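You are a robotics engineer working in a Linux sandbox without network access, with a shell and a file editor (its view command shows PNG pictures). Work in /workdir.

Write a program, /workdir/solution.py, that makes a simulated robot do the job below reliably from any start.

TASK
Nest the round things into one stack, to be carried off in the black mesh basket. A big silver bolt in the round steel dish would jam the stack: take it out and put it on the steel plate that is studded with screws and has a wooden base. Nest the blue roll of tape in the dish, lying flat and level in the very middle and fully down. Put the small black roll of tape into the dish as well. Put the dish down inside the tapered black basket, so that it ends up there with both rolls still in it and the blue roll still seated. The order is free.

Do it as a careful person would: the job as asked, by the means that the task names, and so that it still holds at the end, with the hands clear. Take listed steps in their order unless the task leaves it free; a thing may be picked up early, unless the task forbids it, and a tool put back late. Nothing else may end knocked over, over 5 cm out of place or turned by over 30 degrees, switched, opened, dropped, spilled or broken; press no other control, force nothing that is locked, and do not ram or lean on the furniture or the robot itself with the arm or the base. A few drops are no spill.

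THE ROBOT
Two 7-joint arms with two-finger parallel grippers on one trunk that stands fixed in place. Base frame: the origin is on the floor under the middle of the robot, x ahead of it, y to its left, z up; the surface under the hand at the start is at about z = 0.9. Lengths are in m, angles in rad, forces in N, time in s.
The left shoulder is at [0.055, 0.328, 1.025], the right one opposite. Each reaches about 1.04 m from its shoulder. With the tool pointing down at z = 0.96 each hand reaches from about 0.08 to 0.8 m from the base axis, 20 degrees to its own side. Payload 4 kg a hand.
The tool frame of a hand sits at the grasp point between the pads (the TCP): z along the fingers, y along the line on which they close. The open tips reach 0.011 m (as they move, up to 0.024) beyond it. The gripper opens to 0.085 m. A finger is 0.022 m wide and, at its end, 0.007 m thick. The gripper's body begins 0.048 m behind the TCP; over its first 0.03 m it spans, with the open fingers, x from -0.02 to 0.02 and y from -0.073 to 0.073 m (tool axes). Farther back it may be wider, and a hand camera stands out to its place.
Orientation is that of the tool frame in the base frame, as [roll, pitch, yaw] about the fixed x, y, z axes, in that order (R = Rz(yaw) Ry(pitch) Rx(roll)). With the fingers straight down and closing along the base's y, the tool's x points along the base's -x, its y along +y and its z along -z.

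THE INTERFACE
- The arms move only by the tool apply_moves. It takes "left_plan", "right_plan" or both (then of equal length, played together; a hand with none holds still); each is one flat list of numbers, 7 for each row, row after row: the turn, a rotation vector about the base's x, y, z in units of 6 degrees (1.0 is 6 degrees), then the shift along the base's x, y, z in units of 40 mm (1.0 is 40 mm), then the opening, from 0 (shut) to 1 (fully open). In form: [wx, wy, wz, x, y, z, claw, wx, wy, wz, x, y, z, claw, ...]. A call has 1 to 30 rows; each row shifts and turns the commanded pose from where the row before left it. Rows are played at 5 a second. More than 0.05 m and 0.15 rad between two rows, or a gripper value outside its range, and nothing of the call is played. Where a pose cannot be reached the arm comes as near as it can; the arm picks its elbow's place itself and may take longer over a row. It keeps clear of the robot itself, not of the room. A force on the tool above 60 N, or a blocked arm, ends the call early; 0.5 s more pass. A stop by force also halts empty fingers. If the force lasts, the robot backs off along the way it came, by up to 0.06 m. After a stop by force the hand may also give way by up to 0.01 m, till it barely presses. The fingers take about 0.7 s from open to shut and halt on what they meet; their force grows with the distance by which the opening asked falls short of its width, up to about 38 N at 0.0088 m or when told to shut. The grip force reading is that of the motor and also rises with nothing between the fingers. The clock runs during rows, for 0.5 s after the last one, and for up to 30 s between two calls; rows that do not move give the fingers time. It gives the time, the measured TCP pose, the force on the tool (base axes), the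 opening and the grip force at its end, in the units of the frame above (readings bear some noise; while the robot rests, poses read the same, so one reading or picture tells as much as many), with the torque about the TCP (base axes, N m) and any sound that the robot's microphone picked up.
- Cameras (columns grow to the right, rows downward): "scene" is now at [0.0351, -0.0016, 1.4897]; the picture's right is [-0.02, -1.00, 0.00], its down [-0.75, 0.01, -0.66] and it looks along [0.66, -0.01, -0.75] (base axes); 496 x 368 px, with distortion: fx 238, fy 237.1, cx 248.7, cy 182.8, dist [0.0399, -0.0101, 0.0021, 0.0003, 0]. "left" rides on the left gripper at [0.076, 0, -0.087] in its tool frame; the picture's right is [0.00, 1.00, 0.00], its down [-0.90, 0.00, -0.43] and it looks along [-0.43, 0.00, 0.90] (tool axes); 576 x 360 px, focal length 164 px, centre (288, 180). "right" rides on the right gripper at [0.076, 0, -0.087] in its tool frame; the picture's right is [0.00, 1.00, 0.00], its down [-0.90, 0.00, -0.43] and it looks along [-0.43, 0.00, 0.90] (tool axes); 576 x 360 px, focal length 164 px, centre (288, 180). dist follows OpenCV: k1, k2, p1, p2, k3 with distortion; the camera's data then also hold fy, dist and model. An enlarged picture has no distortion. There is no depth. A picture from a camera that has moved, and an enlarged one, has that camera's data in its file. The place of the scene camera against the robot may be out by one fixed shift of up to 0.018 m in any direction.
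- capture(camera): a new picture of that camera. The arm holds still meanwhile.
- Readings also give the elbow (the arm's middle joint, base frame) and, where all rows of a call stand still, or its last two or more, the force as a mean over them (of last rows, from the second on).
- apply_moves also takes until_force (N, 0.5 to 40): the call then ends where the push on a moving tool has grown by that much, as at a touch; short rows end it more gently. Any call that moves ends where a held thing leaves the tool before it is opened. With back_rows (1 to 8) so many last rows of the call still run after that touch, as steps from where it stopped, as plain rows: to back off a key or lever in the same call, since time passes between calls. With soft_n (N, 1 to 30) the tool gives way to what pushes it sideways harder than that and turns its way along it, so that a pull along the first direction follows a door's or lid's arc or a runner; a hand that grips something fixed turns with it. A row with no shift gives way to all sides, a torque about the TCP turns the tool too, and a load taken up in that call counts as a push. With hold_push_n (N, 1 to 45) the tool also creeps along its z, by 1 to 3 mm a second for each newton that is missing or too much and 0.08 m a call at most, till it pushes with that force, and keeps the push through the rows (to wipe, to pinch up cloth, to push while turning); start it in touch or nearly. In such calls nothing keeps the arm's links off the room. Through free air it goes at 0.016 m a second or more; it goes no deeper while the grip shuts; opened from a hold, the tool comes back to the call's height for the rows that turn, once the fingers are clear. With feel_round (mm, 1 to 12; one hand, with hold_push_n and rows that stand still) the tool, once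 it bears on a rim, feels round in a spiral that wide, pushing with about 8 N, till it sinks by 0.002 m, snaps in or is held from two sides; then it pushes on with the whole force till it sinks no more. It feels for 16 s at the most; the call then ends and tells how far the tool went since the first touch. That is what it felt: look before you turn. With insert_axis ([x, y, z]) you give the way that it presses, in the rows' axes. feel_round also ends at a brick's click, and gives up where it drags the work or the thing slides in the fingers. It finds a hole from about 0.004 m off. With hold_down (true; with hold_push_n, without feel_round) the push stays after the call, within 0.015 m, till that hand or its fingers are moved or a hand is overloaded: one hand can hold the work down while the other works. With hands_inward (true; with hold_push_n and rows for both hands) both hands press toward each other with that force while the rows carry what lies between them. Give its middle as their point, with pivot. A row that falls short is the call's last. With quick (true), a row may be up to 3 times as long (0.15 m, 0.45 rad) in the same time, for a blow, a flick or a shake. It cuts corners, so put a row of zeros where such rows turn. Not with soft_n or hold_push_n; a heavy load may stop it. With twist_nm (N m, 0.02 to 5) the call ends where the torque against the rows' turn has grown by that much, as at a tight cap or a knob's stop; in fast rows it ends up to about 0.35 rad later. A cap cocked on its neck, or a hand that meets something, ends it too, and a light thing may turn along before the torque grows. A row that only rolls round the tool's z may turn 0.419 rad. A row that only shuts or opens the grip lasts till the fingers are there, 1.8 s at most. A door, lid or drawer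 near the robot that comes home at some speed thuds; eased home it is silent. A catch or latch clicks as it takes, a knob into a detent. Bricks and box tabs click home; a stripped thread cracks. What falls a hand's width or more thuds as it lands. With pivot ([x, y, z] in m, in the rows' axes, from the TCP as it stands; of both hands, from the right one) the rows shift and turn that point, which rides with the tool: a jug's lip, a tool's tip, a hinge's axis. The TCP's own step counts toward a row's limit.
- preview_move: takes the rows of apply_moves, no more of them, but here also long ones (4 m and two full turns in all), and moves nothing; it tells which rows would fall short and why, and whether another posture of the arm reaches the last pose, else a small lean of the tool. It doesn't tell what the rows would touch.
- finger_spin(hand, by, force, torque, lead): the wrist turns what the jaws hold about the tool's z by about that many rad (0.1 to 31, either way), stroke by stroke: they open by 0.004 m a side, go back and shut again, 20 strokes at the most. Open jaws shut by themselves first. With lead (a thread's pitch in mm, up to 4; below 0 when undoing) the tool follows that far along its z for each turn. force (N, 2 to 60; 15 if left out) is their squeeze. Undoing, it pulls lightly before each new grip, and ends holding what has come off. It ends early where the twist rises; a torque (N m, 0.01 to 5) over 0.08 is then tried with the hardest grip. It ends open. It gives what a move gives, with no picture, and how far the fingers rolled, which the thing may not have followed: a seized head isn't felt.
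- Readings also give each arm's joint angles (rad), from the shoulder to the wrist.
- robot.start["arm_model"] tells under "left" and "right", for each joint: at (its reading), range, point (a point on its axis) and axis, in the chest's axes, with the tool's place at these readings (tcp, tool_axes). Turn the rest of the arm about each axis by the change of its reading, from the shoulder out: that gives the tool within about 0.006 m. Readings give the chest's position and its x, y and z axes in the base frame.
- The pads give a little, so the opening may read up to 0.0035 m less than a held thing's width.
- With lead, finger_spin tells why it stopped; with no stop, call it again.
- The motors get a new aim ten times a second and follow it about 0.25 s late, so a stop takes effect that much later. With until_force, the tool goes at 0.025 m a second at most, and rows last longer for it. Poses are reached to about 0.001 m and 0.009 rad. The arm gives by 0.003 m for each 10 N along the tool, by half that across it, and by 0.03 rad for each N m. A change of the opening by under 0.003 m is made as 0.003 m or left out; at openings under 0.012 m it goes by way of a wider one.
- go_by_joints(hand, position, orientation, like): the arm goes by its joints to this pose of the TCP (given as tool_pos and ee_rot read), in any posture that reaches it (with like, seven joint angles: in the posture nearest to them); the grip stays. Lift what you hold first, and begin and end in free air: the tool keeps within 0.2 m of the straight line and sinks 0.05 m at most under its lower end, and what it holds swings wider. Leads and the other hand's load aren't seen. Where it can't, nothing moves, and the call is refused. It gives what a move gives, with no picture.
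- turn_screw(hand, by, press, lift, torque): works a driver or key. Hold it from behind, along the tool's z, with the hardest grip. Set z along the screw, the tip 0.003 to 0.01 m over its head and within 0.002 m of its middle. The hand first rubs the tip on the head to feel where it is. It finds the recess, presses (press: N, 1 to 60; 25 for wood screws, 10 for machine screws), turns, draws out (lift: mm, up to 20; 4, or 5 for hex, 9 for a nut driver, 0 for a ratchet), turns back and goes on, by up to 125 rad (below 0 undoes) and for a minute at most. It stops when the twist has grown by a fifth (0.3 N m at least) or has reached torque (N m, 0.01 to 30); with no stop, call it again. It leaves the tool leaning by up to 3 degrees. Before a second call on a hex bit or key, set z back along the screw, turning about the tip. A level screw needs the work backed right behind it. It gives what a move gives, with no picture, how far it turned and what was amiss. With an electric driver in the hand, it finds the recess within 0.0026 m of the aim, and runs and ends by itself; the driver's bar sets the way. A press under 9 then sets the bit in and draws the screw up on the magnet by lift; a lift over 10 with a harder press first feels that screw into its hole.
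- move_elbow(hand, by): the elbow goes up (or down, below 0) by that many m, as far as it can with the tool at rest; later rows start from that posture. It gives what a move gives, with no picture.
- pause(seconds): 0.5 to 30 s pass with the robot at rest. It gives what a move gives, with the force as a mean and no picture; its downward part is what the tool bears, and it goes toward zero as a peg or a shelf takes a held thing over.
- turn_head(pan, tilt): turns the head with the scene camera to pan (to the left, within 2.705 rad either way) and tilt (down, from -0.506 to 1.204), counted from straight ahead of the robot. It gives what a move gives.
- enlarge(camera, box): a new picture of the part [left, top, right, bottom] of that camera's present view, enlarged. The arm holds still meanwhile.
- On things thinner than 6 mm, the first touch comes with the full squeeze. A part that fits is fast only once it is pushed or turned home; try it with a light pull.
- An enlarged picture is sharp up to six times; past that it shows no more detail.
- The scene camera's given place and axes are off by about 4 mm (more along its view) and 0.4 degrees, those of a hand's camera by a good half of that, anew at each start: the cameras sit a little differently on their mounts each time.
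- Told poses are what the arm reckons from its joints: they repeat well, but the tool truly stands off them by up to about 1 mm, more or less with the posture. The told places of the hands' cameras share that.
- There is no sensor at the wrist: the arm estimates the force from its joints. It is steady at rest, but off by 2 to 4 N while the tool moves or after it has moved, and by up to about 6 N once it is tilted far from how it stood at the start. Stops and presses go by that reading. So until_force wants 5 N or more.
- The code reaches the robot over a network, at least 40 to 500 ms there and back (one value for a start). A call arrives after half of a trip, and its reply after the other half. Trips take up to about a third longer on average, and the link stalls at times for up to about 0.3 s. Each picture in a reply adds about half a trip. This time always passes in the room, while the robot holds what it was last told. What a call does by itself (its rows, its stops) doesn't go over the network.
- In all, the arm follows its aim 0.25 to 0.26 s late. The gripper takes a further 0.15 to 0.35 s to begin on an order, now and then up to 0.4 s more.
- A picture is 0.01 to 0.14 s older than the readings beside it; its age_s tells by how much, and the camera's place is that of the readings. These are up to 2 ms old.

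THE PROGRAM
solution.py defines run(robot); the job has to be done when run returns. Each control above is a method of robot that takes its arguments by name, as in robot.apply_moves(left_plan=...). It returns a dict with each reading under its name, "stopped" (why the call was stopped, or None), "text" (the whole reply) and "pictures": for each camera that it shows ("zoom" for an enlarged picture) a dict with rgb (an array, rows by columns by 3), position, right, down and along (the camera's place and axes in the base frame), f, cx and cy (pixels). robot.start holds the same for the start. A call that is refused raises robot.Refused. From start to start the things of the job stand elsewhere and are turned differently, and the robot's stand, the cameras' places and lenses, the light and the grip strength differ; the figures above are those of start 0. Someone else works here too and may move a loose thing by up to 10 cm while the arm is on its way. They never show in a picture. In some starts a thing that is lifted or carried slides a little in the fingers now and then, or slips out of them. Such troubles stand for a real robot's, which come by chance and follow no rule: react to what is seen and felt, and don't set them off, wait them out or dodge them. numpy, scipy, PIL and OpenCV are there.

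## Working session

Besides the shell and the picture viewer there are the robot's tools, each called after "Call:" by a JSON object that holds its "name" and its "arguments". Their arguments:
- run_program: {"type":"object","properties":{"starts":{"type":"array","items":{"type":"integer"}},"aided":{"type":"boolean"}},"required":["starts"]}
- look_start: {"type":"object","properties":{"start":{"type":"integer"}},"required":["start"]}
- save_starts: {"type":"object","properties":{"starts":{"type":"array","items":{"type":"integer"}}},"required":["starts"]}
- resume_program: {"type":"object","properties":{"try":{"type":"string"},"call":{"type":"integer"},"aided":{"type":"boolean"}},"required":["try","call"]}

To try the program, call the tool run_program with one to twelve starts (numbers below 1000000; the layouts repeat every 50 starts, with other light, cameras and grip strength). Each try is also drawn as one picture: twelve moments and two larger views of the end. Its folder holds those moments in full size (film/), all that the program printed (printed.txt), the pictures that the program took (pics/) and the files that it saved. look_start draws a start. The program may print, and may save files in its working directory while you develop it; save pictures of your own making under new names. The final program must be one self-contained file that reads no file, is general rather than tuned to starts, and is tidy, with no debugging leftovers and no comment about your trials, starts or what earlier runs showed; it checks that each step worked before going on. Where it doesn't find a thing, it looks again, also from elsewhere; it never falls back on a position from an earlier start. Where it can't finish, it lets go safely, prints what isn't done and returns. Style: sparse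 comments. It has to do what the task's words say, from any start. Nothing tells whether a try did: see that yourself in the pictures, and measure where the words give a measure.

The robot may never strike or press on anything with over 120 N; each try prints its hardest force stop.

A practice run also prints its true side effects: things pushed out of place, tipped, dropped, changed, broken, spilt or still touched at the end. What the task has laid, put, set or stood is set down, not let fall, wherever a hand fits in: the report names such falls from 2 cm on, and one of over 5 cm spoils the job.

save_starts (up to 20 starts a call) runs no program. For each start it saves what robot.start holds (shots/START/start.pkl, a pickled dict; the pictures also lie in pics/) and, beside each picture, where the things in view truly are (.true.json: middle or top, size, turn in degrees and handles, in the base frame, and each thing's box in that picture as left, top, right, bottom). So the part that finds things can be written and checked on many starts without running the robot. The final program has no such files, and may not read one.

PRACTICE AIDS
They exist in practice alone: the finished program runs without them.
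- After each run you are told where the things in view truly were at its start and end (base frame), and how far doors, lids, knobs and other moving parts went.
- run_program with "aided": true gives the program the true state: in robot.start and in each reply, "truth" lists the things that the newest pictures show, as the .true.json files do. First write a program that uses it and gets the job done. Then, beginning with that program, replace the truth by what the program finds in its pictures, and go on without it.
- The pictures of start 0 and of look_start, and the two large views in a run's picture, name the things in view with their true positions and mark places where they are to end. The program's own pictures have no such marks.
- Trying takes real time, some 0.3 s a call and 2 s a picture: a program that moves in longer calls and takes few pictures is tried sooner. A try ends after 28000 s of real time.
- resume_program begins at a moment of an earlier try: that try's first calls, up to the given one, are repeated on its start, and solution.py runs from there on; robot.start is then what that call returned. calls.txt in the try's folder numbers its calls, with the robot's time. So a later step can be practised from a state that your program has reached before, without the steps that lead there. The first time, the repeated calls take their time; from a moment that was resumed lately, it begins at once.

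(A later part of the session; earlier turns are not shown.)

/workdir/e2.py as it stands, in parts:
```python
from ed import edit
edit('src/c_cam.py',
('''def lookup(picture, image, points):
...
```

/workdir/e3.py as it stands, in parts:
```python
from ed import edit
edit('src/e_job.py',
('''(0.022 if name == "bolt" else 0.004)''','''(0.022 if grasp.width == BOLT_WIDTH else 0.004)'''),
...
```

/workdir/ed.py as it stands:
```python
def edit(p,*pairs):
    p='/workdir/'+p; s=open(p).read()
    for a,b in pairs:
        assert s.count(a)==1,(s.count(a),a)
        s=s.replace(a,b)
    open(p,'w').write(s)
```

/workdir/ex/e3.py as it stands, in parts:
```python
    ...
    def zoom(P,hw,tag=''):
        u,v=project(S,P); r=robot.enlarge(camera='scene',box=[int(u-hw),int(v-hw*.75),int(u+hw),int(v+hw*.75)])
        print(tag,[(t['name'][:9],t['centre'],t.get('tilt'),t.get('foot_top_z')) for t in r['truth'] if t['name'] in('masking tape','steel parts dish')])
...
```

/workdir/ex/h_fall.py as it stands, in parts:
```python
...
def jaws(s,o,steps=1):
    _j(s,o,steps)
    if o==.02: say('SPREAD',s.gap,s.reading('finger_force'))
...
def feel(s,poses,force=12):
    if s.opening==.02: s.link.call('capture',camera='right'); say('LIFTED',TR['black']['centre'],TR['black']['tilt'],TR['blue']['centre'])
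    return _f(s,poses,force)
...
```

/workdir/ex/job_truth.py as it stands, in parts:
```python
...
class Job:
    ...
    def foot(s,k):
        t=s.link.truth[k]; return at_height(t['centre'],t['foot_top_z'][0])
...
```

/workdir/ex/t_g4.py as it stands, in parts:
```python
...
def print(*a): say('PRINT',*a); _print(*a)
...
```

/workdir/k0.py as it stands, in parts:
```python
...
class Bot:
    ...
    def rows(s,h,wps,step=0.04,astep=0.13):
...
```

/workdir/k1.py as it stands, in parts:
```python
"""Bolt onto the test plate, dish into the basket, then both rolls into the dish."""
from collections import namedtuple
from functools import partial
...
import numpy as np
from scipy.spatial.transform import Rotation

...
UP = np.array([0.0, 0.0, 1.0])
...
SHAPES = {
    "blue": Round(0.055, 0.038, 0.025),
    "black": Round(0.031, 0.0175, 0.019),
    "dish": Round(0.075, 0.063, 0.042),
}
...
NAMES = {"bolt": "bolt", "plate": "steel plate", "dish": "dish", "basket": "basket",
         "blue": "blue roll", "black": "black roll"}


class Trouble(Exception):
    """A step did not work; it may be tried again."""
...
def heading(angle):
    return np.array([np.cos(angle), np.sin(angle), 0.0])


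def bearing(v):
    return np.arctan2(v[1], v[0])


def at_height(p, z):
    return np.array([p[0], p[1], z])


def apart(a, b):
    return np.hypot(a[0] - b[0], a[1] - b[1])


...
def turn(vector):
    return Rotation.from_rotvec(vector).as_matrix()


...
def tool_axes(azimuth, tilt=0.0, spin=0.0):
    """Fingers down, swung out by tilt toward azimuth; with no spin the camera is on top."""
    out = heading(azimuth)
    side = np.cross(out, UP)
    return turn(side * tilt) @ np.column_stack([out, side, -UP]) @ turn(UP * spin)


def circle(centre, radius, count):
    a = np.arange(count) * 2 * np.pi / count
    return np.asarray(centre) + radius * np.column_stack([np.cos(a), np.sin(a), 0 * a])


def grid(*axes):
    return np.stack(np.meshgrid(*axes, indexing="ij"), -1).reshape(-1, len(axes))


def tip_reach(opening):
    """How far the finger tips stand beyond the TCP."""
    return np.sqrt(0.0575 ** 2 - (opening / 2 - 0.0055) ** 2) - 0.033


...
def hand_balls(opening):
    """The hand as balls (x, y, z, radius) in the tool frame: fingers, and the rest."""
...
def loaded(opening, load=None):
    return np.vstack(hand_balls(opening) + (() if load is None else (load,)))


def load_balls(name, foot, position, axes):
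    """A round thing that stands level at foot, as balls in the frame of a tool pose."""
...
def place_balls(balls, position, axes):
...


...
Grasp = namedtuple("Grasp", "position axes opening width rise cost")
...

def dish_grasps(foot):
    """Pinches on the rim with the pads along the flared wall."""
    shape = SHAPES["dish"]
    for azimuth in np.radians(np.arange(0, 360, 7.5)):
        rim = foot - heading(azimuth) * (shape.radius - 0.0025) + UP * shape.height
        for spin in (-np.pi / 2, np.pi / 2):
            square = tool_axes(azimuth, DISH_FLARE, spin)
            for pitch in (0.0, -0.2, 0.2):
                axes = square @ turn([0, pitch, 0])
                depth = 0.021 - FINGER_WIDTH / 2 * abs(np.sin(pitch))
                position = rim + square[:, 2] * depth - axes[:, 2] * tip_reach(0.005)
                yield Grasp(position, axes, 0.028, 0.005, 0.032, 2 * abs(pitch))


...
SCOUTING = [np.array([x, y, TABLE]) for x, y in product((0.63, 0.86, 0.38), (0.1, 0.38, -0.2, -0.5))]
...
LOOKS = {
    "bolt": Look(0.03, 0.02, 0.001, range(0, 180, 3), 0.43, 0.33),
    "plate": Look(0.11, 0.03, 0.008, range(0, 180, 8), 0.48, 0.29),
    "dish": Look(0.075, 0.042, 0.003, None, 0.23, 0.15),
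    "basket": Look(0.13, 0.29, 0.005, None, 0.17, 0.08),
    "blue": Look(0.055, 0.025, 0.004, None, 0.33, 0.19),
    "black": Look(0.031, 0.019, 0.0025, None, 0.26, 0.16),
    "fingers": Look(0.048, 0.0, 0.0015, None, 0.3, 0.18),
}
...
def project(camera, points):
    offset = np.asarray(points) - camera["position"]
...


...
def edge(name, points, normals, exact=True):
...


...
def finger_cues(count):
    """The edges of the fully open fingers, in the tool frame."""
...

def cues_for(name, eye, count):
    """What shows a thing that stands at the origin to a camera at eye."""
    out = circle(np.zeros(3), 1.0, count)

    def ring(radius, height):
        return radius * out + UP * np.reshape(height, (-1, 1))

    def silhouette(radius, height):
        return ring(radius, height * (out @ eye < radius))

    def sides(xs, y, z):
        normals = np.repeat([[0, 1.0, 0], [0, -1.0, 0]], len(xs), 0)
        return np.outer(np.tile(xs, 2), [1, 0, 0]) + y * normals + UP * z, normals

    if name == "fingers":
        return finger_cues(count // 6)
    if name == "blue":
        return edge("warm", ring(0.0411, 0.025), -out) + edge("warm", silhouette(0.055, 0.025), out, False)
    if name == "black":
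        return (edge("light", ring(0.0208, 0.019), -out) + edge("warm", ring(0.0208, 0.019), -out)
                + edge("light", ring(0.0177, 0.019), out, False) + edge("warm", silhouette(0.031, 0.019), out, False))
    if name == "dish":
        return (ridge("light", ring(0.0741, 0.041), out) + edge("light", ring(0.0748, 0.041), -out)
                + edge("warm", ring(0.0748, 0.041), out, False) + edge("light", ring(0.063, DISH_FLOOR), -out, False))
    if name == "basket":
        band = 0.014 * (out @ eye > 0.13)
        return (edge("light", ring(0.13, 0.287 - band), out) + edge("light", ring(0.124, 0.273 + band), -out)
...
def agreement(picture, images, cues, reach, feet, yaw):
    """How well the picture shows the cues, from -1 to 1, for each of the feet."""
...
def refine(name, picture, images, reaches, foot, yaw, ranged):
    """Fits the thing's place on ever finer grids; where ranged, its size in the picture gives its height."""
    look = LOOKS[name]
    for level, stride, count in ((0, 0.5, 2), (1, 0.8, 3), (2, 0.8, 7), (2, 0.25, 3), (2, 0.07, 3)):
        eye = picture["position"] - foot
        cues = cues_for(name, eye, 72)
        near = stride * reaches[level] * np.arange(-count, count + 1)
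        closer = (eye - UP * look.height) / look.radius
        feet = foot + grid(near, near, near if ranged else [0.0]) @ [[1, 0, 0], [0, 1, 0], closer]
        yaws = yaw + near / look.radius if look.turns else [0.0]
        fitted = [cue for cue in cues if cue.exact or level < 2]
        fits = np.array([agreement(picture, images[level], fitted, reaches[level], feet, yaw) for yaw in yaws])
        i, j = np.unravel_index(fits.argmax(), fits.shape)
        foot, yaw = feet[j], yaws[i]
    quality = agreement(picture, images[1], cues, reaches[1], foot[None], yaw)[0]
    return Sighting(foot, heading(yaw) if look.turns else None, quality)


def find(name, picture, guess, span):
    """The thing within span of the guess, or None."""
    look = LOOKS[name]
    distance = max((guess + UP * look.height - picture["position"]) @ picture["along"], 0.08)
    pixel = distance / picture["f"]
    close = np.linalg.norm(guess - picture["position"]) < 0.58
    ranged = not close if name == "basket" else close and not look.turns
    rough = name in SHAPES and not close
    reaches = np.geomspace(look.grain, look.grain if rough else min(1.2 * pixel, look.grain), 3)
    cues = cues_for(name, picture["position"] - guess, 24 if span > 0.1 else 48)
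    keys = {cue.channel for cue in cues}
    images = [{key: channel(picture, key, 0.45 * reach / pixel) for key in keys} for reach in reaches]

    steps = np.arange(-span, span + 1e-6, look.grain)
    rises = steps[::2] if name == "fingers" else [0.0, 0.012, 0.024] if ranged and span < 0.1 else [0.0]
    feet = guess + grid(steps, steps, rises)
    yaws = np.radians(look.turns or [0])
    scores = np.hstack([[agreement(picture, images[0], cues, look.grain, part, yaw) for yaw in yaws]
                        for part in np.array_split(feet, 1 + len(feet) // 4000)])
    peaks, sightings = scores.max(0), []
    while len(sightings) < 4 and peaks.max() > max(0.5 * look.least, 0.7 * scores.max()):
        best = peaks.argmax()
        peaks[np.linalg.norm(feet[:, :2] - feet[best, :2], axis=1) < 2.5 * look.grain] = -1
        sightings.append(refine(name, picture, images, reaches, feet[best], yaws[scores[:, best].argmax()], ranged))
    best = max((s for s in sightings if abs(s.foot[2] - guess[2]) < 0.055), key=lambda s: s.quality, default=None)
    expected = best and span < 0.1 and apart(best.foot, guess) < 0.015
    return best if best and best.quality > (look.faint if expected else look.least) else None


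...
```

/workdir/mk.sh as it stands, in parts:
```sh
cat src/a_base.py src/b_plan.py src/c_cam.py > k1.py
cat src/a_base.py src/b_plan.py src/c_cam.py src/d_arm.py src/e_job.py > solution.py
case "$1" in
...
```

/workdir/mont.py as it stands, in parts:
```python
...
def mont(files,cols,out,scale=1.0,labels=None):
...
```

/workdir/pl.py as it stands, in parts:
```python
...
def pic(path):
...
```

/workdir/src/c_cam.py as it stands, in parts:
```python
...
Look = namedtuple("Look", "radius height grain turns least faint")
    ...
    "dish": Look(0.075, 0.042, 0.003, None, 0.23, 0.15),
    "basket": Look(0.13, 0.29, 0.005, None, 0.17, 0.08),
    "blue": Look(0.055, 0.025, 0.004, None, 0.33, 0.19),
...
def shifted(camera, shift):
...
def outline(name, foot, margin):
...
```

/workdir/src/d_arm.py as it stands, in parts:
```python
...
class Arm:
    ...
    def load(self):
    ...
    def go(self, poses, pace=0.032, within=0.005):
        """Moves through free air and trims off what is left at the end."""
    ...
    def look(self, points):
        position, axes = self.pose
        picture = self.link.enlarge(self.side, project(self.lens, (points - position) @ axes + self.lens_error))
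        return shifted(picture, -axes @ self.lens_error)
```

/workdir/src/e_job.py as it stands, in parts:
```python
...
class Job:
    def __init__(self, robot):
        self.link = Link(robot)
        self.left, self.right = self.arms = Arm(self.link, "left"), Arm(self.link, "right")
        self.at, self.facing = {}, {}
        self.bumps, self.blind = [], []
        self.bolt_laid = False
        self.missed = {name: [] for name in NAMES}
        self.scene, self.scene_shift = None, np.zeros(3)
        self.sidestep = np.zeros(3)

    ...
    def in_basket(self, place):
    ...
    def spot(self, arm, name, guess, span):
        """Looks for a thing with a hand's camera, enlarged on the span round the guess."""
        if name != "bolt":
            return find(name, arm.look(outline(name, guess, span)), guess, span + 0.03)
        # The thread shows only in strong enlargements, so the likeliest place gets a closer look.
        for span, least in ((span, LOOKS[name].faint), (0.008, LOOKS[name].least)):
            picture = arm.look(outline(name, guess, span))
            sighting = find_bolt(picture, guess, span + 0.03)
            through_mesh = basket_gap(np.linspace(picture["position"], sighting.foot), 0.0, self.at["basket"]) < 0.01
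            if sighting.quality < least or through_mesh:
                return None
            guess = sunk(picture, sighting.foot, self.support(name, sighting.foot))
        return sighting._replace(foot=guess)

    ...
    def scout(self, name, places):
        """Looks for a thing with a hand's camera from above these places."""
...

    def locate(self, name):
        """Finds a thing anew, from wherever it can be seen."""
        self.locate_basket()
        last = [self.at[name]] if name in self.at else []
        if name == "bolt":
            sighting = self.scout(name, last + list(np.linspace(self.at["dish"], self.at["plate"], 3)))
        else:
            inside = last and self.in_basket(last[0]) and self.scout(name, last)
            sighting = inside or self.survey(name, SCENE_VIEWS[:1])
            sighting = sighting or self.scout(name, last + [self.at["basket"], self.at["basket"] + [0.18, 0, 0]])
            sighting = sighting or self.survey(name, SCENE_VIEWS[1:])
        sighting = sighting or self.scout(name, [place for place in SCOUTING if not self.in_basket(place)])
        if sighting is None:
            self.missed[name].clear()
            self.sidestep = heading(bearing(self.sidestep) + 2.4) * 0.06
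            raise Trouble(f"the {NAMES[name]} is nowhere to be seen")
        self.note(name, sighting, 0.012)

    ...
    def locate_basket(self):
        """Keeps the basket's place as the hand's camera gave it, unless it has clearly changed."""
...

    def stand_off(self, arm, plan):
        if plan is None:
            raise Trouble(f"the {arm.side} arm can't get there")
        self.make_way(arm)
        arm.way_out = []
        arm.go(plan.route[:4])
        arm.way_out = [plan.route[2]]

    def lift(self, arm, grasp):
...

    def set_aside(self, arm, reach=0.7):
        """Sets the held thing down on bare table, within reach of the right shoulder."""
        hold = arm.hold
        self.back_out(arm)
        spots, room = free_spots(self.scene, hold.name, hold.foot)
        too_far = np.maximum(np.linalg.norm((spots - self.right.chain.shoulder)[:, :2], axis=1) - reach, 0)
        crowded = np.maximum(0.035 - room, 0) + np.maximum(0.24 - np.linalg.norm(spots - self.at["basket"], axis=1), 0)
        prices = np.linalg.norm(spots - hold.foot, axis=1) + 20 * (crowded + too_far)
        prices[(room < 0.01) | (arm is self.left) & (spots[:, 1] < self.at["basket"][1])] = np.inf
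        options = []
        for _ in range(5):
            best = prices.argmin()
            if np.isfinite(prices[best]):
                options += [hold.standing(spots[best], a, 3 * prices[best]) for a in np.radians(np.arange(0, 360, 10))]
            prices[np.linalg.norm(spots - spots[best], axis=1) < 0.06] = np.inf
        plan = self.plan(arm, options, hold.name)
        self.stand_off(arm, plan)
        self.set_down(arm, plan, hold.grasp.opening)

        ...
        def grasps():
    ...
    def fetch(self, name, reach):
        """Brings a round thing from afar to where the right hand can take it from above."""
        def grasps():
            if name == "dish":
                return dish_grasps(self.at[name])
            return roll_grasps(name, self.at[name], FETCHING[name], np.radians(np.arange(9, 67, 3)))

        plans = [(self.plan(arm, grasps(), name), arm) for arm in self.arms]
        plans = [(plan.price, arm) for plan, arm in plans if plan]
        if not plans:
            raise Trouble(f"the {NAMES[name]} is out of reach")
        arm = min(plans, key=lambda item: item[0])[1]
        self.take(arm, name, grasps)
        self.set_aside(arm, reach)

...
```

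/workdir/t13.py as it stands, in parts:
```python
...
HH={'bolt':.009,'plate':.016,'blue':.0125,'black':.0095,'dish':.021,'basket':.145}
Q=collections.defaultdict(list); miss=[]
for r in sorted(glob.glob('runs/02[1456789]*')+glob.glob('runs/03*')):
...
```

View /workdir/runs/038_start301/film.png

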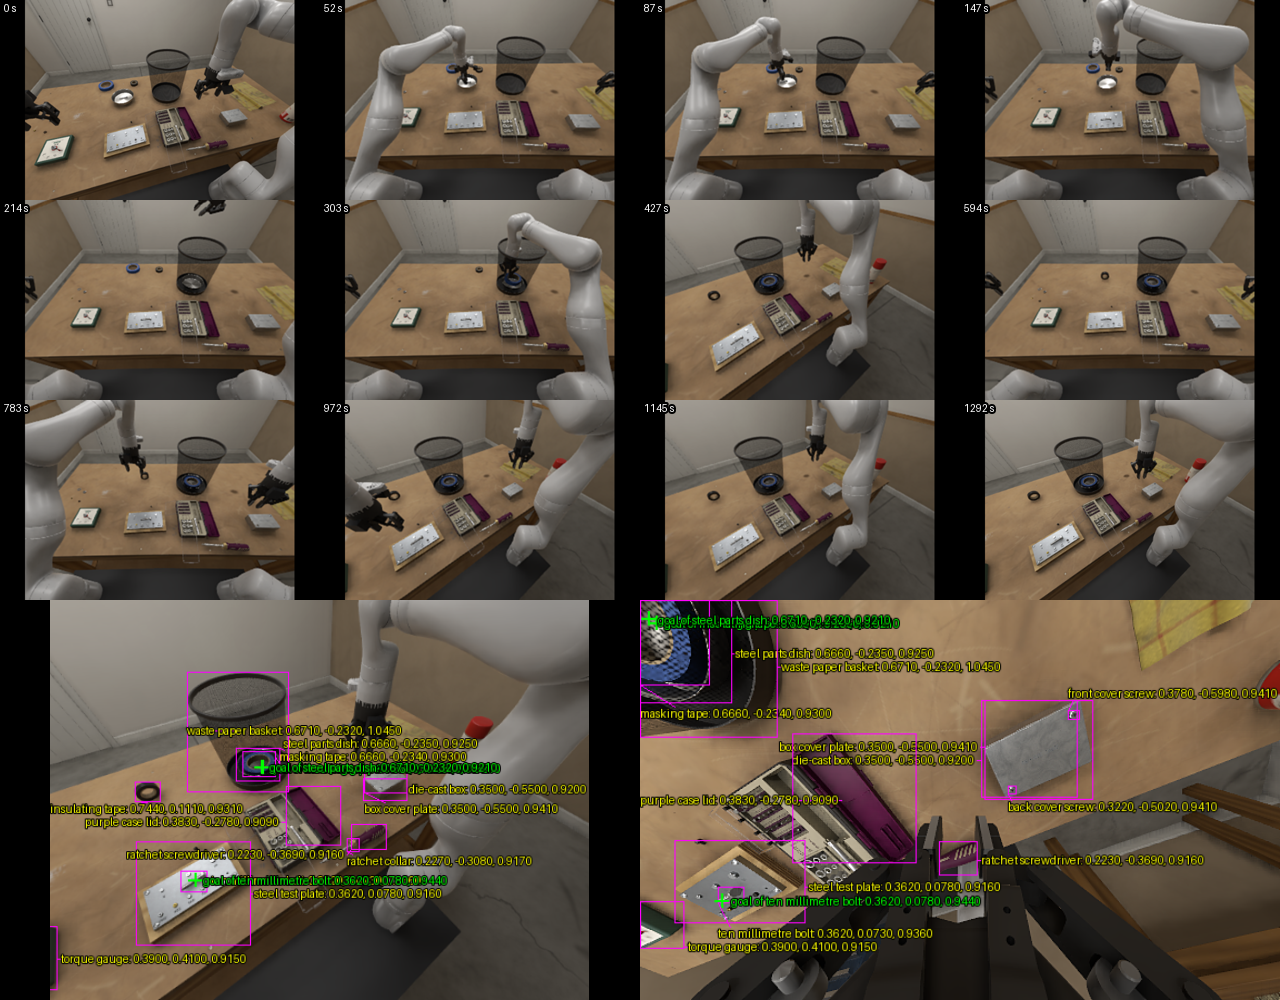

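```bash
cd /workdir; diff <(sed -n '/^def agreement/,/^def sunk/p' final_v1.py) <(sed -n '/^def agreement/,/^def sunk/p' final_v2.py) | grep -v "^> \{4,\}\(ribs\|rise\|band\|bell\|spec\)" | cut -c1-150 | head -70; diff <(sed -n '/^LOOKS/,/^}/p' final_v1.py) <(sed -n '/^LOOKS/,/^}/p' final_v2.py); grep -c "no way" runs/*/printed.txt | grep -v ":0"; cat pl.py
```

```text
18c18
< def lookup(picture, image, points):
---
> def lookup(picture, image, points, border=cv2.BORDER_CONSTANT):
20,30c20
<     return cv2.remap(image, pixels, None, cv2.INTER_LINEAR)
< 
< 
< def thread_share(picture, foot, yaw):
<     """How much of the fine pattern along the bolt's shank has the pitch of its thread."""
<     lines = grid([-0.002, -0.001, 0, 0.001, 0.002], np.arange(200) * 0.0002 - 0.02, [0.0105])[:, [1, 0, 2]]
<     points = (foot + lines @ turn(UP * yaw).T).reshape(5, -1, 3)
<     light = lookup(picture, picture["rgb"].astype(np.float32).mean(2), points)
<     power = (abs(np.fft.rfft(light * np.hanning(200))) ** 2).sum(0)
<     turns = np.fft.rfftfreq(200, 0.0002) * THREAD_PITCH
<     return power[abs(turns - 1) < 0.1].sum() / (power[turns > 0.3].sum() + 1e-6)
---
>     return cv2.remap(image, pixels, None, cv2.INTER_CUBIC, borderMode=border)
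48,49d37
<     if name == "bolt":
<         quality = min(quality, thread_share(picture, foot, yaw))
60c48
<     rough = name == "bolt" or (name in SHAPES and not close)
---
>     rough = name in SHAPES and not close
82,870c70,92
< def free_spots(scene, name, foot):
<     """Places on the table, and how much bare room each leaves round the thing that was taken up at foot."""
<     look = LOOKS[name]
<     pitch = 0.005
<     xs, ys = np.arange(0.51, 1.0, pitch), np.arange(-0.6, 0.5, pitch)
<     spots = grid(xs, ys, [TABLE])
<     top = lookup(scene, np.log(blurred(scene["rgb"].astype(np.float32), 1.0) + 10), spots.reshape(len(xs), len(ys), 3))
<     change = top - np.median(top[: len(xs) // 2, len(ys) // 2:], axis=(0, 1))
<     bare = (np.ptp(change, axis=2) < 0.17) & (abs(change.mean(2)) < 0.35)
<     if foot[2] < TABLE + 0.002:
<         for height in np.linspace(0, look.height, 4):
<             rays = spots + (scene["position"] - spots) * height / (scene["position"][2] - TABLE) - foot
<             bare |= np.hypot(*rays.T[:2]).reshape(bare.shape) < look.radius + 0.02
<     room = cv2.distanceTransform(np.pad(bare, 1).astype(np.uint8), cv2.DIST_L2, 5)[1:-1, 1:-1].ravel()
<     return spots, pitch * room - look.radius
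< 
< 
< # ---------------------------------------------------------------- moving
< 
< class Link:
<     """The robot and its newest readings."""
< 
<     def __init__(self, robot):
<         self.robot = robot
<         self.readings = robot.start
< 
<     def call(self, control, **arguments):
<         try:
<             reply = getattr(self.robot, control)(**arguments)
<         except self.robot.Refused as error:
<             raise Trouble(f"{control} was refused: {error}") from None
<         if "left_tool_pos" in reply:
<             self.readings = reply
<         return reply
< 
<     def enlarge(self, name, pixels=None):
<         """A picture without distortion from the named camera, enlarged on the given pixels."""
<         size = np.array(self.robot.start["pictures"][name]["rgb"].shape[1::-1])
<         pixels = np.clip([[0, 0], size] if pixels is None else pixels, 0, size)
<         half = size / 2 * max(*np.ptp(pixels, axis=0) / size, 1 / 6)
<         middle = np.clip((pixels.min(0) + pixels.max(0)) / 2, half, size - half)
<         box = np.round(np.r_[middle - half, middle + half]).astype(int).tolist()
<         return self.call("enlarge", camera=name, box=box)["pictures"]["zoom"]
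< 
2c2
<     "bolt": Look(0.03, 0.02, 0.003, range(0, 180, 12), 0.45, 0.25),
---
>     "bolt": Look(0.03, 0.02, 0.001, range(0, 180, 3), 0.43, 0.33),
runs/027_start167/printed.txt:7
runs/038_start215/printed.txt:1
import json,cv2,numpy as np
def pic(path):
    d=json.load(open(path.replace('.png','.json')))
    p={k:(np.array(v) if isinstance(v,list) else v) for k,v in d.items()}
    p['rgb']=cv2.imread(path)[...,::-1].copy()
    return p
```

```bash
cd /workdir; sed -n 48,100p runs/038_start140/calls.txt | awk '{printf "%s:%s:%s ", $1,$2,substr($4,1,5)}'; echo; ls runs/038_start140/pics | grep png | sed -n 18,50p | tr '\n' ' '
```

```text
48:107.4:apply 49:107.7:enlar 50:110.8:apply 51:111.1:enlar 52:114.1:apply 53:116.1:apply 54:119.5:apply 55:126.0:apply 56:126.3:enlar 57:126.7:enlar 58:128.7:pause 59:134.9:apply 60:140.1:apply 61:143.2:apply 62:146.6:apply 63:152.0:apply 64:158.9:apply 65:159.9:apply 66:160.2:enlar 67:160.8:enlar 68:162.9:turn_ 69:163.2:enlar 70:165.5:turn_ 71:165.8:enlar 72:167.8:turn_ 73:168.1:enlar 74:168.6:enlar 75:169.2:enlar 76:176.5:apply 77:177.8:apply 78:178.2:enlar 79:181.3:apply 80:183.0:apply 81:183.4:enlar 82:186.4:apply 83:188.3:apply 84:191.8:apply 85:198.4:apply 86:198.7:enlar 87:205.7:apply 88:207.4:apply 89:211.8:apply 90:215.2:apply 91:222.0:apply 92:224.6:apply 93:228.0:apply 94:228.3:enlar 95:228.8:enlar 96:234.4:apply 97:234.7:enlar 98:235.3:enlar 99:235.8:enlar 100:238.5:apply 
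034_zoom.png 035_zoom.png 042_zoom.png 045_zoom.png 051_zoom.png 052_zoom.png 056_zoom.png 057_zoom.png 058_zoom.png 063_zoom.png 065_zoom.png 072_zoom.png 073_zoom.png 085_zoom.png 087_zoom.png 089_zoom.png 091_zoom.png 093_zoom.png 094_zoom.png 095_zoom.png 099_zoom.png 103_zoom.png 110_zoom.png 120_zoom.png 121_zoom.png 123_zoom.png 124_zoom.png 125_zoom.png 129_zoom.png 132_zoom.png 149_zoom.png 151_zoom.png 157_zoom.png 
```

```bash
cd /workdir; cat > t20.py <<'E'
import sys,glob,cv2,numpy as np
from pl import pic
from mont import mont
for f in sorted(glob.glob('runs/038_start140/pics/*zoom.png')):
    p=pic(f)
    if p['position'][0]>.3 and p['position'][2]>1.28: print(f[-12:],p['position'].round(3),round(p['f']))
E
python3 t20.py | head -12
```

```text
013_zoom.png [ 0.673 -0.283  1.353] 185
072_zoom.png [ 0.661 -0.316  1.453] 236
073_zoom.png [ 0.662 -0.315  1.452] 176
110_zoom.png [ 0.662 -0.317  1.452] 236
120_zoom.png [ 0.673 -0.29   1.354] 185
121_zoom.png [ 0.673 -0.29   1.354] 701
157_zoom.png [ 0.629 -0.346  1.403] 223
227_zoom.png [ 0.66  -0.299  1.377] 209
```

```bash
cd /workdir; cat > t20.py <<'E'
import sys,glob,cv2,numpy as np
from pl import pic
from mont import mont
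import k1
from k1 import *
k1.LOOKS['basket']=k1.LOOKS['basket']._replace(least=.02,faint=.0)
ims=[];lab=[]
for n in ('013','072','110'):
    p=pic(f'runs/038_start140/pics/{n}_zoom.png')
    s=find('basket',p,np.array([.64,-.292,.9]),.06); print(n,s)
    im=p['rgb'][...,::-1].copy()
    for q in project(p,circle(s.foot+UP*.287,.13,40)): cv2.circle(im,tuple(int(x) for x in q),2,(0,255,0),-1)
    ims.append(im); lab.append(n)
mont(ims,3,'v/a.png',.75,lab)
E
python3 t20.py; python3 - <<'E'
import glob,pickle,numpy as np,re
q=[]
for f in glob.glob('/workdir/runs/0[23]*/trace.txt'):
    L=open(f).read().split('\n')
    held=None
    for l in L:
        m=re.search(r'pinch (\w+)',l)
        if m: held=m.group(1)
        m=re.search(r'basket H \[.*?\] ([\d.]+)',l)
        if m: q.append((held,float(m.group(1)))); held=None
for h in ('dish','blue','black',None):
    v=np.array([b for a,b in q if a==h]); print(h,len(v),np.percentile(v,[0,5,25,50,100]).round(2))
E
```

```text
013 Sighting(foot=array([ 0.6403901 , -0.29636809,  0.9       ]), facing=None, quality=np.float32(0.38496414))
072 Sighting(foot=array([ 0.66428713, -0.31116537,  0.9       ]), facing=None, quality=np.float32(0.1351069))
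110 Sighting(foot=array([ 0.63993477, -0.294418  ,  0.9       ]), facing=None, quality=np.float32(0.15842682))
dish 54 [0.12 0.13 0.16 0.18 0.33]
blue 53 [0.26 0.29 0.37 0.39 0.49]
black 51 [0.36 0.37 0.44 0.46 0.52]
None 259 [0.36 0.41 0.45 0.47 0.56]
```

View /workdir/v/a.png

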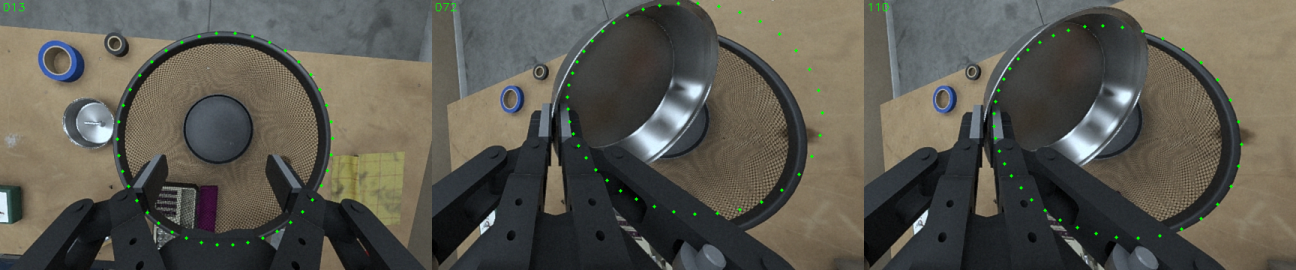

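```bash
cd /workdir; cat > mkb.py <<'E'
import glob,pickle,numpy as np
out=[]
for f in sorted(glob.glob('runs/0[23]*/log.pkl')):
    try: L=pickle.load(open(f,'rb'))
    except Exception as e: continue
    for i,e in enumerate(L):
        p=e['pic']
        if e['name']=='basket' and e.get('held')=='dish' and 'basket' in p['truth'] and 'dish' in p['truth']:
            out.append(dict(e,run=f[5:-8],i=i))
print(len(out)); pickle.dump(out,open('basket_ds.pkl','wb'))
E
python3 mkb.py
cat > t21.py <<'E'
import pickle,sys,cv2,numpy as np,k1
from k1 import *
from mont import mont
D=pickle.load(open('basket_ds.pkl','rb'))
def load_of(e):
    pos,ax,gap=e['pic']['hand']; c=(np.array(e['pic']['truth']['dish']['centre'])-pos)@ax
    gs=list(dish_grasps(np.zeros(3)))[:6]
    g=min(gs,key=lambda g:np.linalg.norm((UP*.021-g.position)@g.axes-c)+g.cost*.01)
    return load_balls('dish',np.zeros(3),g.position,g.axes)
def masked(p,groups,pos,ax,margin=.008):
    m=np.zeros(p['rgb'].shape[:2],np.uint8)
    for balls in groups:
        pts=place_balls(balls,pos,ax)[:,None]+(balls[:,3,None,None]+margin)*circle(np.zeros(3),1,8)@ax.T
        cv2.fillConvexPoly(m,cv2.convexHull(project(p,pts.reshape(-1,3)).astype(np.int32)),1)
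    return m>0
if __name__=='__main__':
    ims=[]
    for e in D[::len(D)//6][:6]:
        p=e['pic']; pos,ax,gap=p['hand']; f,b=hand_balls(gap)
        hand=np.vstack([f,b[(abs(b[:,0])<.02)&(b[:,2]>-.09)]])
        m=masked(p,[hand,load_of(e)],pos,ax); im=p['rgb'][...,::-1].copy(); im[m,2]=160; ims.append(im)
    mont(ims,3,'v/a.png',.7,['']*6)
E
python3 t21.py
```

```text
56
```

View /workdir/v/a.png

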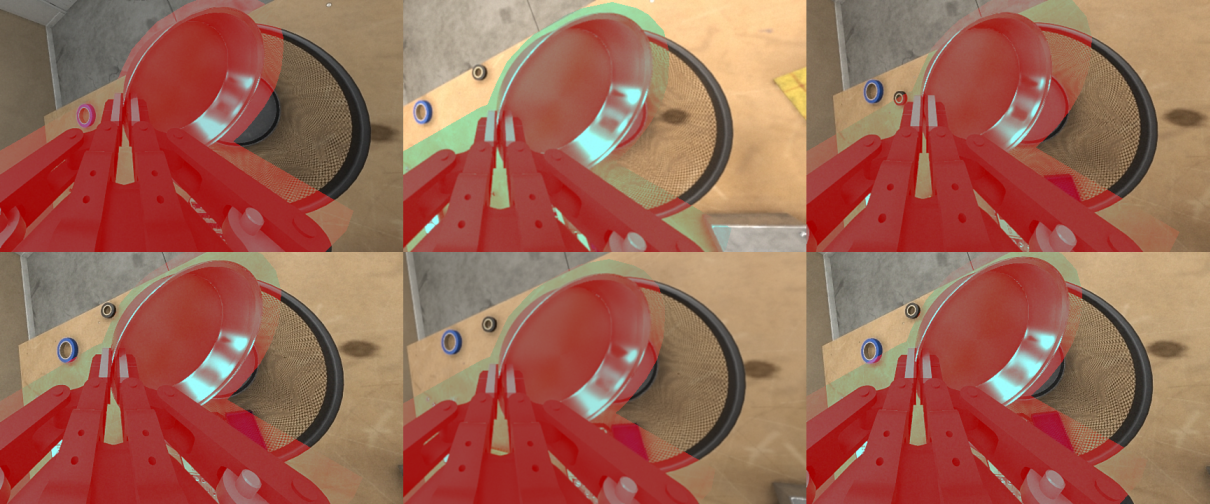

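```bash
cd /workdir; cat > t22.py <<'E'
from t21 import *
from pl import pic
k1.LOOKS['basket']=k1.LOOKS['basket']._replace(least=.02,faint=.0)
REC=[]; _r=k1.refine
def refine(*a):
    s=_r(*a); REC.append(s); return s
k1.refine=refine
def mask(p,groups,pos,ax):
    rgb=p['rgb'].astype(np.float32)
    for balls in groups:
        cv2.fillConvexPoly(rgb,cv2.convexHull(project(p,place_balls(balls,pos,ax)).astype(np.int32)),[np.nan]*3)
    return dict(p,rgb=rgb)
rng=np.random.default_rng(0)
for mode in ('none','mask'):
    T=[];F=[];E=[]
    for e in D[::2]:
        p=e['pic']; pos,ax,gap=p['hand']; f,b=hand_balls(gap); t=at_height(p['truth']['basket']['centre'],.9)
        hand=np.vstack([f,b[(abs(b[:,0])<.02)&(b[:,2]>-.09)]])
        if mode=='mask': p=mask(p,[hand,load_of(e)],pos,ax)
        REC.clear(); s=find('basket',p,t+np.r_[rng.uniform(-.005,.005,2),0],.06); T.append(s.quality if apart(s.foot,t)<.012 else -s.quality); E.append(apart(s.foot,t))
        fl=[r.quality for r in REC if apart(r.foot,t)>.015]
        for k in range(2):
            REC.clear(); find('basket',p,t+heading(rng.uniform(0,6.3))*.1,.06); fl+=[r.quality for r in REC if apart(r.foot,t)>.015]
        F.append(max(fl+[0]))
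    print(mode,'true',np.percentile(T,[0,10,50,100]).round(2),'false',np.percentile(F,[50,90,100]).round(2),'err',np.percentile(E,[50,90,100]).round(4))
E
time python3 t22.py
```

```text
none true [-0.12  0.13  0.18  0.28] false [0.1  0.13 0.14] err [0.0024 0.0037 0.0239]
mask true [0.15 0.15 0.17 0.24] false [0.03 0.05 0.06] err [0.0024 0.0036 0.0042]
real	0m4.938s
user	0m4.751s
sys	0m0.352s
```

```bash
cd /workdir; python3 - <<'E'
from ed import edit
edit('src/c_cam.py',('Look(0.13, 0.29, 0.005, None, 0.17, 0.08)','Look(0.13, 0.29, 0.005, None, 0.11, 0.08)'))
edit('src/d_arm.py',('''        return shifted(picture, -axes @ self.lens_error)
''','''        return shifted(picture, -axes @ self.lens_error)

    def blanked(self, picture):
        """The picture with nothing where it shows the fingers or their load."""
        rgb, hand = picture["rgb"].astype(np.float32), loaded(self.gap)
        for balls in (hand[hand[:, 2] > -0.085], self.load):
            if balls is not None:
                pixels = project(picture, place_balls(balls, *self.pose))
                cv2.fillConvexPoly(rgb, cv2.convexHull(pixels.astype(np.int32)), [np.nan] * 3)
        return dict(picture, rgb=rgb)
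'''))
edit('src/e_job.py',('''            return find(name, arm.look(outline(name, guess, span)), guess, span + 0.03)
''','''            picture = arm.look(outline(name, guess, span))
            return find(name, arm.blanked(picture) if name == "basket" else picture, guess, span + 0.03)
'''))
E
python3 - <<'E'
import glob,re,numpy as np,collections
C=collections.Counter(); rows=[]; n=0
for f in sorted(glob.glob('/workdir/runs/0*/trace.txt')):
    T=open(f).read()
    if 'pinch black' not in T: continue
    n+=1; held=None; b=None
    for l in T.split('\n'):
        m=re.match(r'\s*([\d.]+) pinch (\w+)',l)
        if m: held=m.group(2); t0=float(m.group(1))
        m=re.search(r'basket H \[\s*(\S+)\s+(\S+)',l)
        if m: b=np.array([float(m.group(1)),float(m.group(2))])
        if 'STOP' in l and 'held thing left' in l:
            P=re.findall(r'\[([-\d., ]+)\]',l)[-2:]; p=np.array(eval(P[1 if 'right hand' in l else 0]))
            r=np.linalg.norm(p[:2]-b); C[held,'basket' if r<.13 else 'table']+=1
            if r<.13: rows.append((f[14:-10],held,round(float(l.split()[0])-t0,1),round(r,2),p[2]))
print(n,C); print(*rows,sep='\n')
E
```

```text
67 Counter({('blue', 'table'): 25, ('black', 'table'): 24, ('dish', 'table'): 13, ('bolt', 'table'): 13, ('dish', 'basket'): 1})
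('036_start23', 'dish', 18.6, np.float64(0.04), np.float64(1.0041))
```

```bash
cd /workdir; python3 - <<'E'
from ed import edit
edit('src/a_base.py',
 ('from collections import namedtuple','from collections import defaultdict, namedtuple'),
 ('from scipy.spatial.transform import Rotation','from scipy.spatial import ConvexHull\nfrom scipy.spatial.transform import Rotation'),
 ('''         "blue": "blue roll", "black": "black roll"}
''','''         "blue": "blue roll", "black": "black roll"}
ON_EDGE = {"blue": "blue on edge", "black": "black on edge"}
'''))
edit('src/c_cam.py',
 ('''    "fingers": Look(''','''    "blue on edge": Look(0.056, 0.11, 0.005, range(0, 180, 15), 0.5, 0.45),
    "black on edge": Look(0.032, 0.062, 0.004, range(0, 180, 15), 0.5, 0.45),
    "fingers": Look('''),
 ('''def cues_for(name, eye, count):
''','''def edge_on_cues(shape, eye, count):
    """The outline of a roll that stands on its edge, with its axis along x."""
    middle = UP * shape.radius
    sight = eye - middle
    plane = np.linalg.svd([sight])[2][1:]
    rims = np.vstack([circle(UP * side * shape.height / 2, shape.radius, 36) for side in (-1, 1)])[:, ::-1]
    sides = ConvexHull(rims @ plane.T / (1 - rims @ sight / (sight @ sight))[:, None]).equations
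    rays = circle(np.zeros(3), 1.0, count)[:, :2]
    nearness = rays @ sides[:, :2].T / -sides[:, 2]
    points, normals = middle + rays / nearness.max(1)[:, None] @ plane, sides[nearness.argmax(1), :2] @ plane
    return edge("warm", points, normals) + edge("light", points, normals)


def cues_for(name, eye, count):
'''),
 ('''        return finger_cues(count // 6)
''','''        return finger_cues(count // 6)
    if name in ON_EDGE.values():
        return edge_on_cues(SHAPES[name.split()[0]], eye, count)
'''),
 ('''        cues = cues_for(name, eye, 72)
''','''        cues = cues_for(name, eye @ turn(UP * yaw), 72)
'''),
 ('''    cues = cues_for(name, picture["position"] - guess, 24 if span > 0.1 else 48)
    keys = {cue.channel for cue in cues}
''','''    yaws = np.radians(look.turns or [0])
    cues = [cues_for(name, (picture["position"] - guess) @ turn(UP * yaw), 24 if span > 0.1 else 48) for yaw in yaws]
    keys = {cue.channel for cue in cues[0]}
'''),
 ('''    yaws = np.radians(look.turns or [0])
    scores = np.hstack([[agreement(picture, images[0], cues, look.grain, part, yaw) for yaw in yaws]
''','''    scores = np.hstack([[agreement(picture, images[0], shown, look.grain, part, yaw) for shown, yaw in zip(cues, yaws)]
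'''))
edit('src/b_plan.py',
 ('''def dish_grasps(foot):''','''def topples(name, foot, way):
    """Where shut fingers begin to push a roll that stands on its edge over in this direction."""
    radius, _, height = SHAPES[name]
    tips = foot + UP * 1.6 * radius - way * (height / 2 + 0.03)
    for azimuth, tilt in np.radians(grid(np.arange(-120, 121, 15), np.arange(0, 61, 6))):
        axes = tool_axes(azimuth, tilt)
        yield Grasp(tips - axes[:, 2] * tip_reach(0.0), axes, 0.0, 0.0, 0.04, tilt + 0.5 * way[0])


def dish_grasps(foot):'''))
edit('src/e_job.py',
 ('{name: [] for name in NAMES}','defaultdict(list)'),
 ('''    def locate(self, name):
        """Finds a thing anew, from wherever it can be seen."""
        self.locate_basket()
        last = [self.at[name]] if name in self.at else []
        if name == "bolt":
''','''    def search(self, name, last):
        if name == "bolt":
'''),
 ('''        sighting = sighting or self.scout(name, [place for place in SCOUTING if not self.in_basket(place)])
        if sighting is None:
''','''        return sighting or self.scout(name, [place for place in SCOUTING if not self.in_basket(place)])

    def locate(self, name):
        """Finds a thing anew, from wherever it can be seen."""
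        self.locate_basket()
        last = [self.at[name]] if name in self.at else []
        sighting = self.search(name, last)
        standing = sighting is None and name in ON_EDGE and self.search(ON_EDGE[name], last)
        if standing:
            sighting = self.search(name, [self.tip_over(name, standing)])
        if sighting is None:
'''),
 ('''    def set_aside(self, arm, reach=0.7):''','''    def tip_over(self, name, sighting):
        """Lays a roll flat that has landed on its edge; gives where it should lie then."""
        for _ in range(3):
            ways = [sighting.facing, -sighting.facing]
            arm, plan = self.either_arm([push for way in ways for push in topples(name, sighting.foot, way)], name)
            arm.jaws(0.0)
            self.stand_off(arm, plan)
            before, sighting = sighting, self.spot(arm, ON_EDGE[name], sighting.foot, 0.04)
            if sighting is None:
                self.missed[ON_EDGE[name]].append(before.foot)
                break
            if apart(sighting.foot, before.foot) < 0.012 and abs(sighting.facing @ before.facing) > 0.95:
                start, axes = plan.route[5]
                way = max(ways, key=lambda way: way @ (before.foot - start))
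                end = start + way * (0.03 + SHAPES[name].height)
                arm.go(plan.route[4:], 0.012)
                arm.feel([(end, axes)], 8)
                self.lift(arm, plan.grasp._replace(position=end))
                return before.foot + way * SHAPES[name].radius
        raise Trouble(f"the {NAMES[name]} is not where it seemed to stand")

    def set_aside(self, arm, reach=0.7):'''),
 ('''        plans = [(self.plan(arm, grasps(), name), arm) for arm in self.arms]
        plans = [(plan.price, arm) for plan, arm in plans if plan]
        if not plans:
            raise Trouble(f"the {NAMES[name]} is out of reach")
        arm = min(plans, key=lambda item: item[0])[1]
''','''        arm, _ = self.either_arm(list(grasps()), name)
'''),
 ('''    def stand_off(self, arm, plan):''','''    def either_arm(self, grasps, name):
        """The arm that is best placed for one of the grasps, and its plan."""
        options = [(arm, plan) for arm in self.arms if (plan := self.plan(arm, grasps, name))]
        if not options:
            raise Trouble(f"the {NAMES[name]} is out of reach")
        return min(options, key=lambda option: option[1].price)

    def stand_off(self, arm, plan):'''))
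E
sh mk.sh final; cat > t23.py <<'E'
import glob,time,cv2,numpy as np,k1
from k1 import *
from pl import pic
for n in ON_EDGE.values(): k1.LOOKS[n]=k1.LOOKS[n]._replace(least=.1,faint=.1)
fs=sorted(glob.glob('runs/038_start301/pics/*zoom.png'))
seen=0
for f in fs[90:190]:
    p=pic(f); c=p['position']; a=p['along']; g=c+a*(.93-c[2])/a[2]; g[2]=.9
    scene=c[0]<.2 and c[2]>1.4
    if scene and p['f']<300: continue
    t=time.time(); out=[]
    for n in ON_EDGE.values():
        s=find(n,p,g,.26 if scene else .16); out.append(s and (s.foot[:2].round(3).tolist(),round(np.degrees(bearing(s.facing))),round(float(s.quality),2)))
    print(f[-12:-9],'S' if scene else 'H',g[:2].round(2),*out,round(time.time()-t,1))
    seen+=1
    if seen>42: break
E
python3 t23.py
```

```text
263 S [ 0.5 -0. ] ([0.616, -0.147], 107, 0.31) ([0.679, -0.133], 76, 0.36) 0.5
265 H [0.57 0.2 ] ([0.727, 0.122], 24, 0.23) ([0.721, 0.126], 104, 0.23) 0.3
268 H [ 0.67 -0.23] ([0.725, -0.182], 44, 0.46) ([0.611, -0.231], 177, 0.54) 0.3
269 H [ 0.67 -0.23] ([0.712, -0.217], 16, 0.33) ([0.611, -0.242], 11, 0.55) 0.3
271 H [ 0.82 -0.18] ([0.733, -0.283], 130, 0.29) ([0.798, -0.07], 44, 0.25) 0.4
274 S [ 0.5 -0. ] ([0.296, -0.114], 98, 0.25) ([0.289, -0.089], 102, 0.29) 0.6
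275 S [ 0.5 -0. ] ([0.399, -0.238], 106, 0.28) ([0.29, -0.089], 101, 0.28) 0.5
278 S [0.41 0.32] ([0.352, 0.405], 81, 0.2) ([0.325, 0.443], 151, 0.3) 0.6
281 S [ 0.41 -0.32] ([0.587, -0.268], 44, 0.3) ([0.633, -0.312], 62, 0.32) 0.5
283 H [0.48 0.18] None None 0.3
285 H [0.47 0.41] None None 0.4
287 H [ 0.48 -0.43] ([0.616, -0.315], 52, 0.14) ([0.604, -0.309], 50, 0.13) 0.3
289 H [0.77 0.16] ([0.762, 0.093], 20, 0.19) ([0.741, 0.114], -172, 0.51) 0.4
291 H [0.76 0.42] ([0.709, 0.327], 154, 0.17) ([0.705, 0.308], 149, 0.28) 0.4
295 H [ 0.85 -0.14] ([0.759, -0.09], 75, 0.25) ([0.749, -0.071], 80, 0.28) 0.4
297 H [ 0.76 -0.45] ([0.757, -0.272], 170, 0.23) ([0.721, -0.472], 118, 0.26) 0.4
300 H [0.24 0.21] ([0.177, 0.075], 5, 0.18) ([0.363, 0.325], 96, 0.18) 0.4
302 H [0.23 0.4 ] ([0.382, 0.441], 89, 0.26) ([0.389, 0.474], 89, 0.28) 0.4
305 H [ 0.23 -0.2 ] ([0.34, -0.255], 90, 0.26) ([0.295, -0.266], 17, 0.28) 0.4
307 H [ 0.24 -0.41] ([0.181, -0.566], 6, 0.14) ([0.184, -0.576], 4, 0.18) 0.4
310 S [0.5 0. ] ([0.66, 0.109], 76, 0.25) ([0.735, 0.114], -13, 0.5) 0.6
311 S [0.5 0. ] ([0.625, -0.146], 106, 0.32) ([0.692, -0.141], 65, 0.38) 0.6
313 H [0.65 0.09] ([0.559, 0.016], 109, 0.23) ([0.738, 0.114], 7, 0.4) 0.3
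316 H [ 0.67 -0.23] ([0.706, -0.257], 150, 0.36) ([0.611, -0.243], 8, 0.54) 0.3
317 H [ 0.67 -0.23] ([0.707, -0.257], 152, 0.31) ([0.611, -0.243], 12, 0.56) 0.4
319 H [ 0.92 -0.3 ] ([0.824, -0.375], 112, 0.36) ([0.835, -0.39], 114, 0.31) 0.4
322 S [0.5 0. ] ([0.306, -0.113], 94, 0.25) ([0.291, -0.088], 101, 0.28) 0.6
323 S [0.5 0. ] ([0.399, -0.238], 106, 0.28) ([0.28, -0.261], 150, 0.28) 0.5
326 S [0.41 0.32] ([0.355, 0.365], 80, 0.18) ([0.418, 0.35], 117, 0.31) 0.6
329 S [ 0.41 -0.32] ([0.605, -0.272], 103, 0.29) ([0.634, -0.308], 77, 0.39) 0.5
331 H [0.53 0.08] None ([0.497, 0.219], 7, 0.15) 0.3
333 H [0.52 0.31] None None 0.3
336 H [ 0.53 -0.53] ([0.655, -0.37], 100, 0.14) ([0.487, -0.46], 38, 0.22) 0.4
340 H [0.85 0.04] ([0.794, 0.148], 44, 0.3) ([0.742, 0.111], 7, 0.54) 0.4
342 H [0.83 0.31] ([0.731, 0.406], 70, 0.39) ([0.753, 0.414], 59, 0.31) 0.4
346 H [ 0.94 -0.27] ([0.849, -0.342], 116, 0.36) ([0.861, -0.357], 116, 0.32) 0.4
348 H [ 0.85 -0.56] ([0.778, -0.504], 70, 0.36) ([0.786, -0.592], 86, 0.43) 0.4
351 H [0.29 0.11] ([0.177, -0.009], 5, 0.21) ([0.293, 0.249], 5, 0.34) 0.4
354 H [0.27 0.3 ] ([0.414, 0.389], 3, 0.31) ([0.411, 0.345], 89, 0.35) 0.4
356 H [ 0.28 -0.3 ] ([0.348, -0.256], 90, 0.28) ([0.389, -0.248], 91, 0.35) 0.3
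358 H [ 0.28 -0.51] ([0.273, -0.448], 68, 0.16) ([0.257, -0.434], 35, 0.23) 0.3
361 S [0.5 0. ] ([0.661, 0.109], 77, 0.25) ([0.733, 0.116], 3, 0.48) 0.5
362 S [0.5 0. ] ([0.623, -0.146], 108, 0.34) ([0.693, -0.142], 64, 0.38) 0.5
```

```bash
cd /workdir; cat > t24.py <<'E'
import cv2,numpy as np,k1
from k1 import *
from pl import pic
from mont import mont
for n in ON_EDGE.values(): k1.LOOKS[n]=k1.LOOKS[n]._replace(least=.1,faint=.1)
ims=[];lab=[]
for n in ('289','310','313','340','317','348'):
    p=pic(f'runs/038_start301/pics/{n}_zoom.png'); g=np.array({'317':[.611,-.243,.9],'348':[.786,-.59,.9]}.get(n,[.744,.111,.9]))
    s=find('black on edge',p,g,.03); yaw=bearing(s.facing)
    c=cues_for('black on edge',(p['position']-s.foot)@turn(UP*yaw),36)[0]
    px=project(p,s.foot+c.points@turn(UP*yaw).T); m=px.mean(0); h=max(np.ptp(px,axis=0).max()*.9,20); k=150/h
    im=cv2.warpAffine(p['rgb'][...,::-1],np.array([[k,0,150-k*(m[0]-.5)],[0,k,150-k*(m[1]-.5)]]),(300,300),flags=cv2.INTER_CUBIC)
    for q in (px-m)*k+150: cv2.circle(im,tuple(int(x) for x in q),1,(0,255,0),-1)
    ims.append(im); lab.append(f'{n} {s.quality:.2f} {np.degrees(yaw):.0f}')
mont(ims,6,'v/a.png',.8,lab)
E
python3 t24.py
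```

```text
(no output)
```

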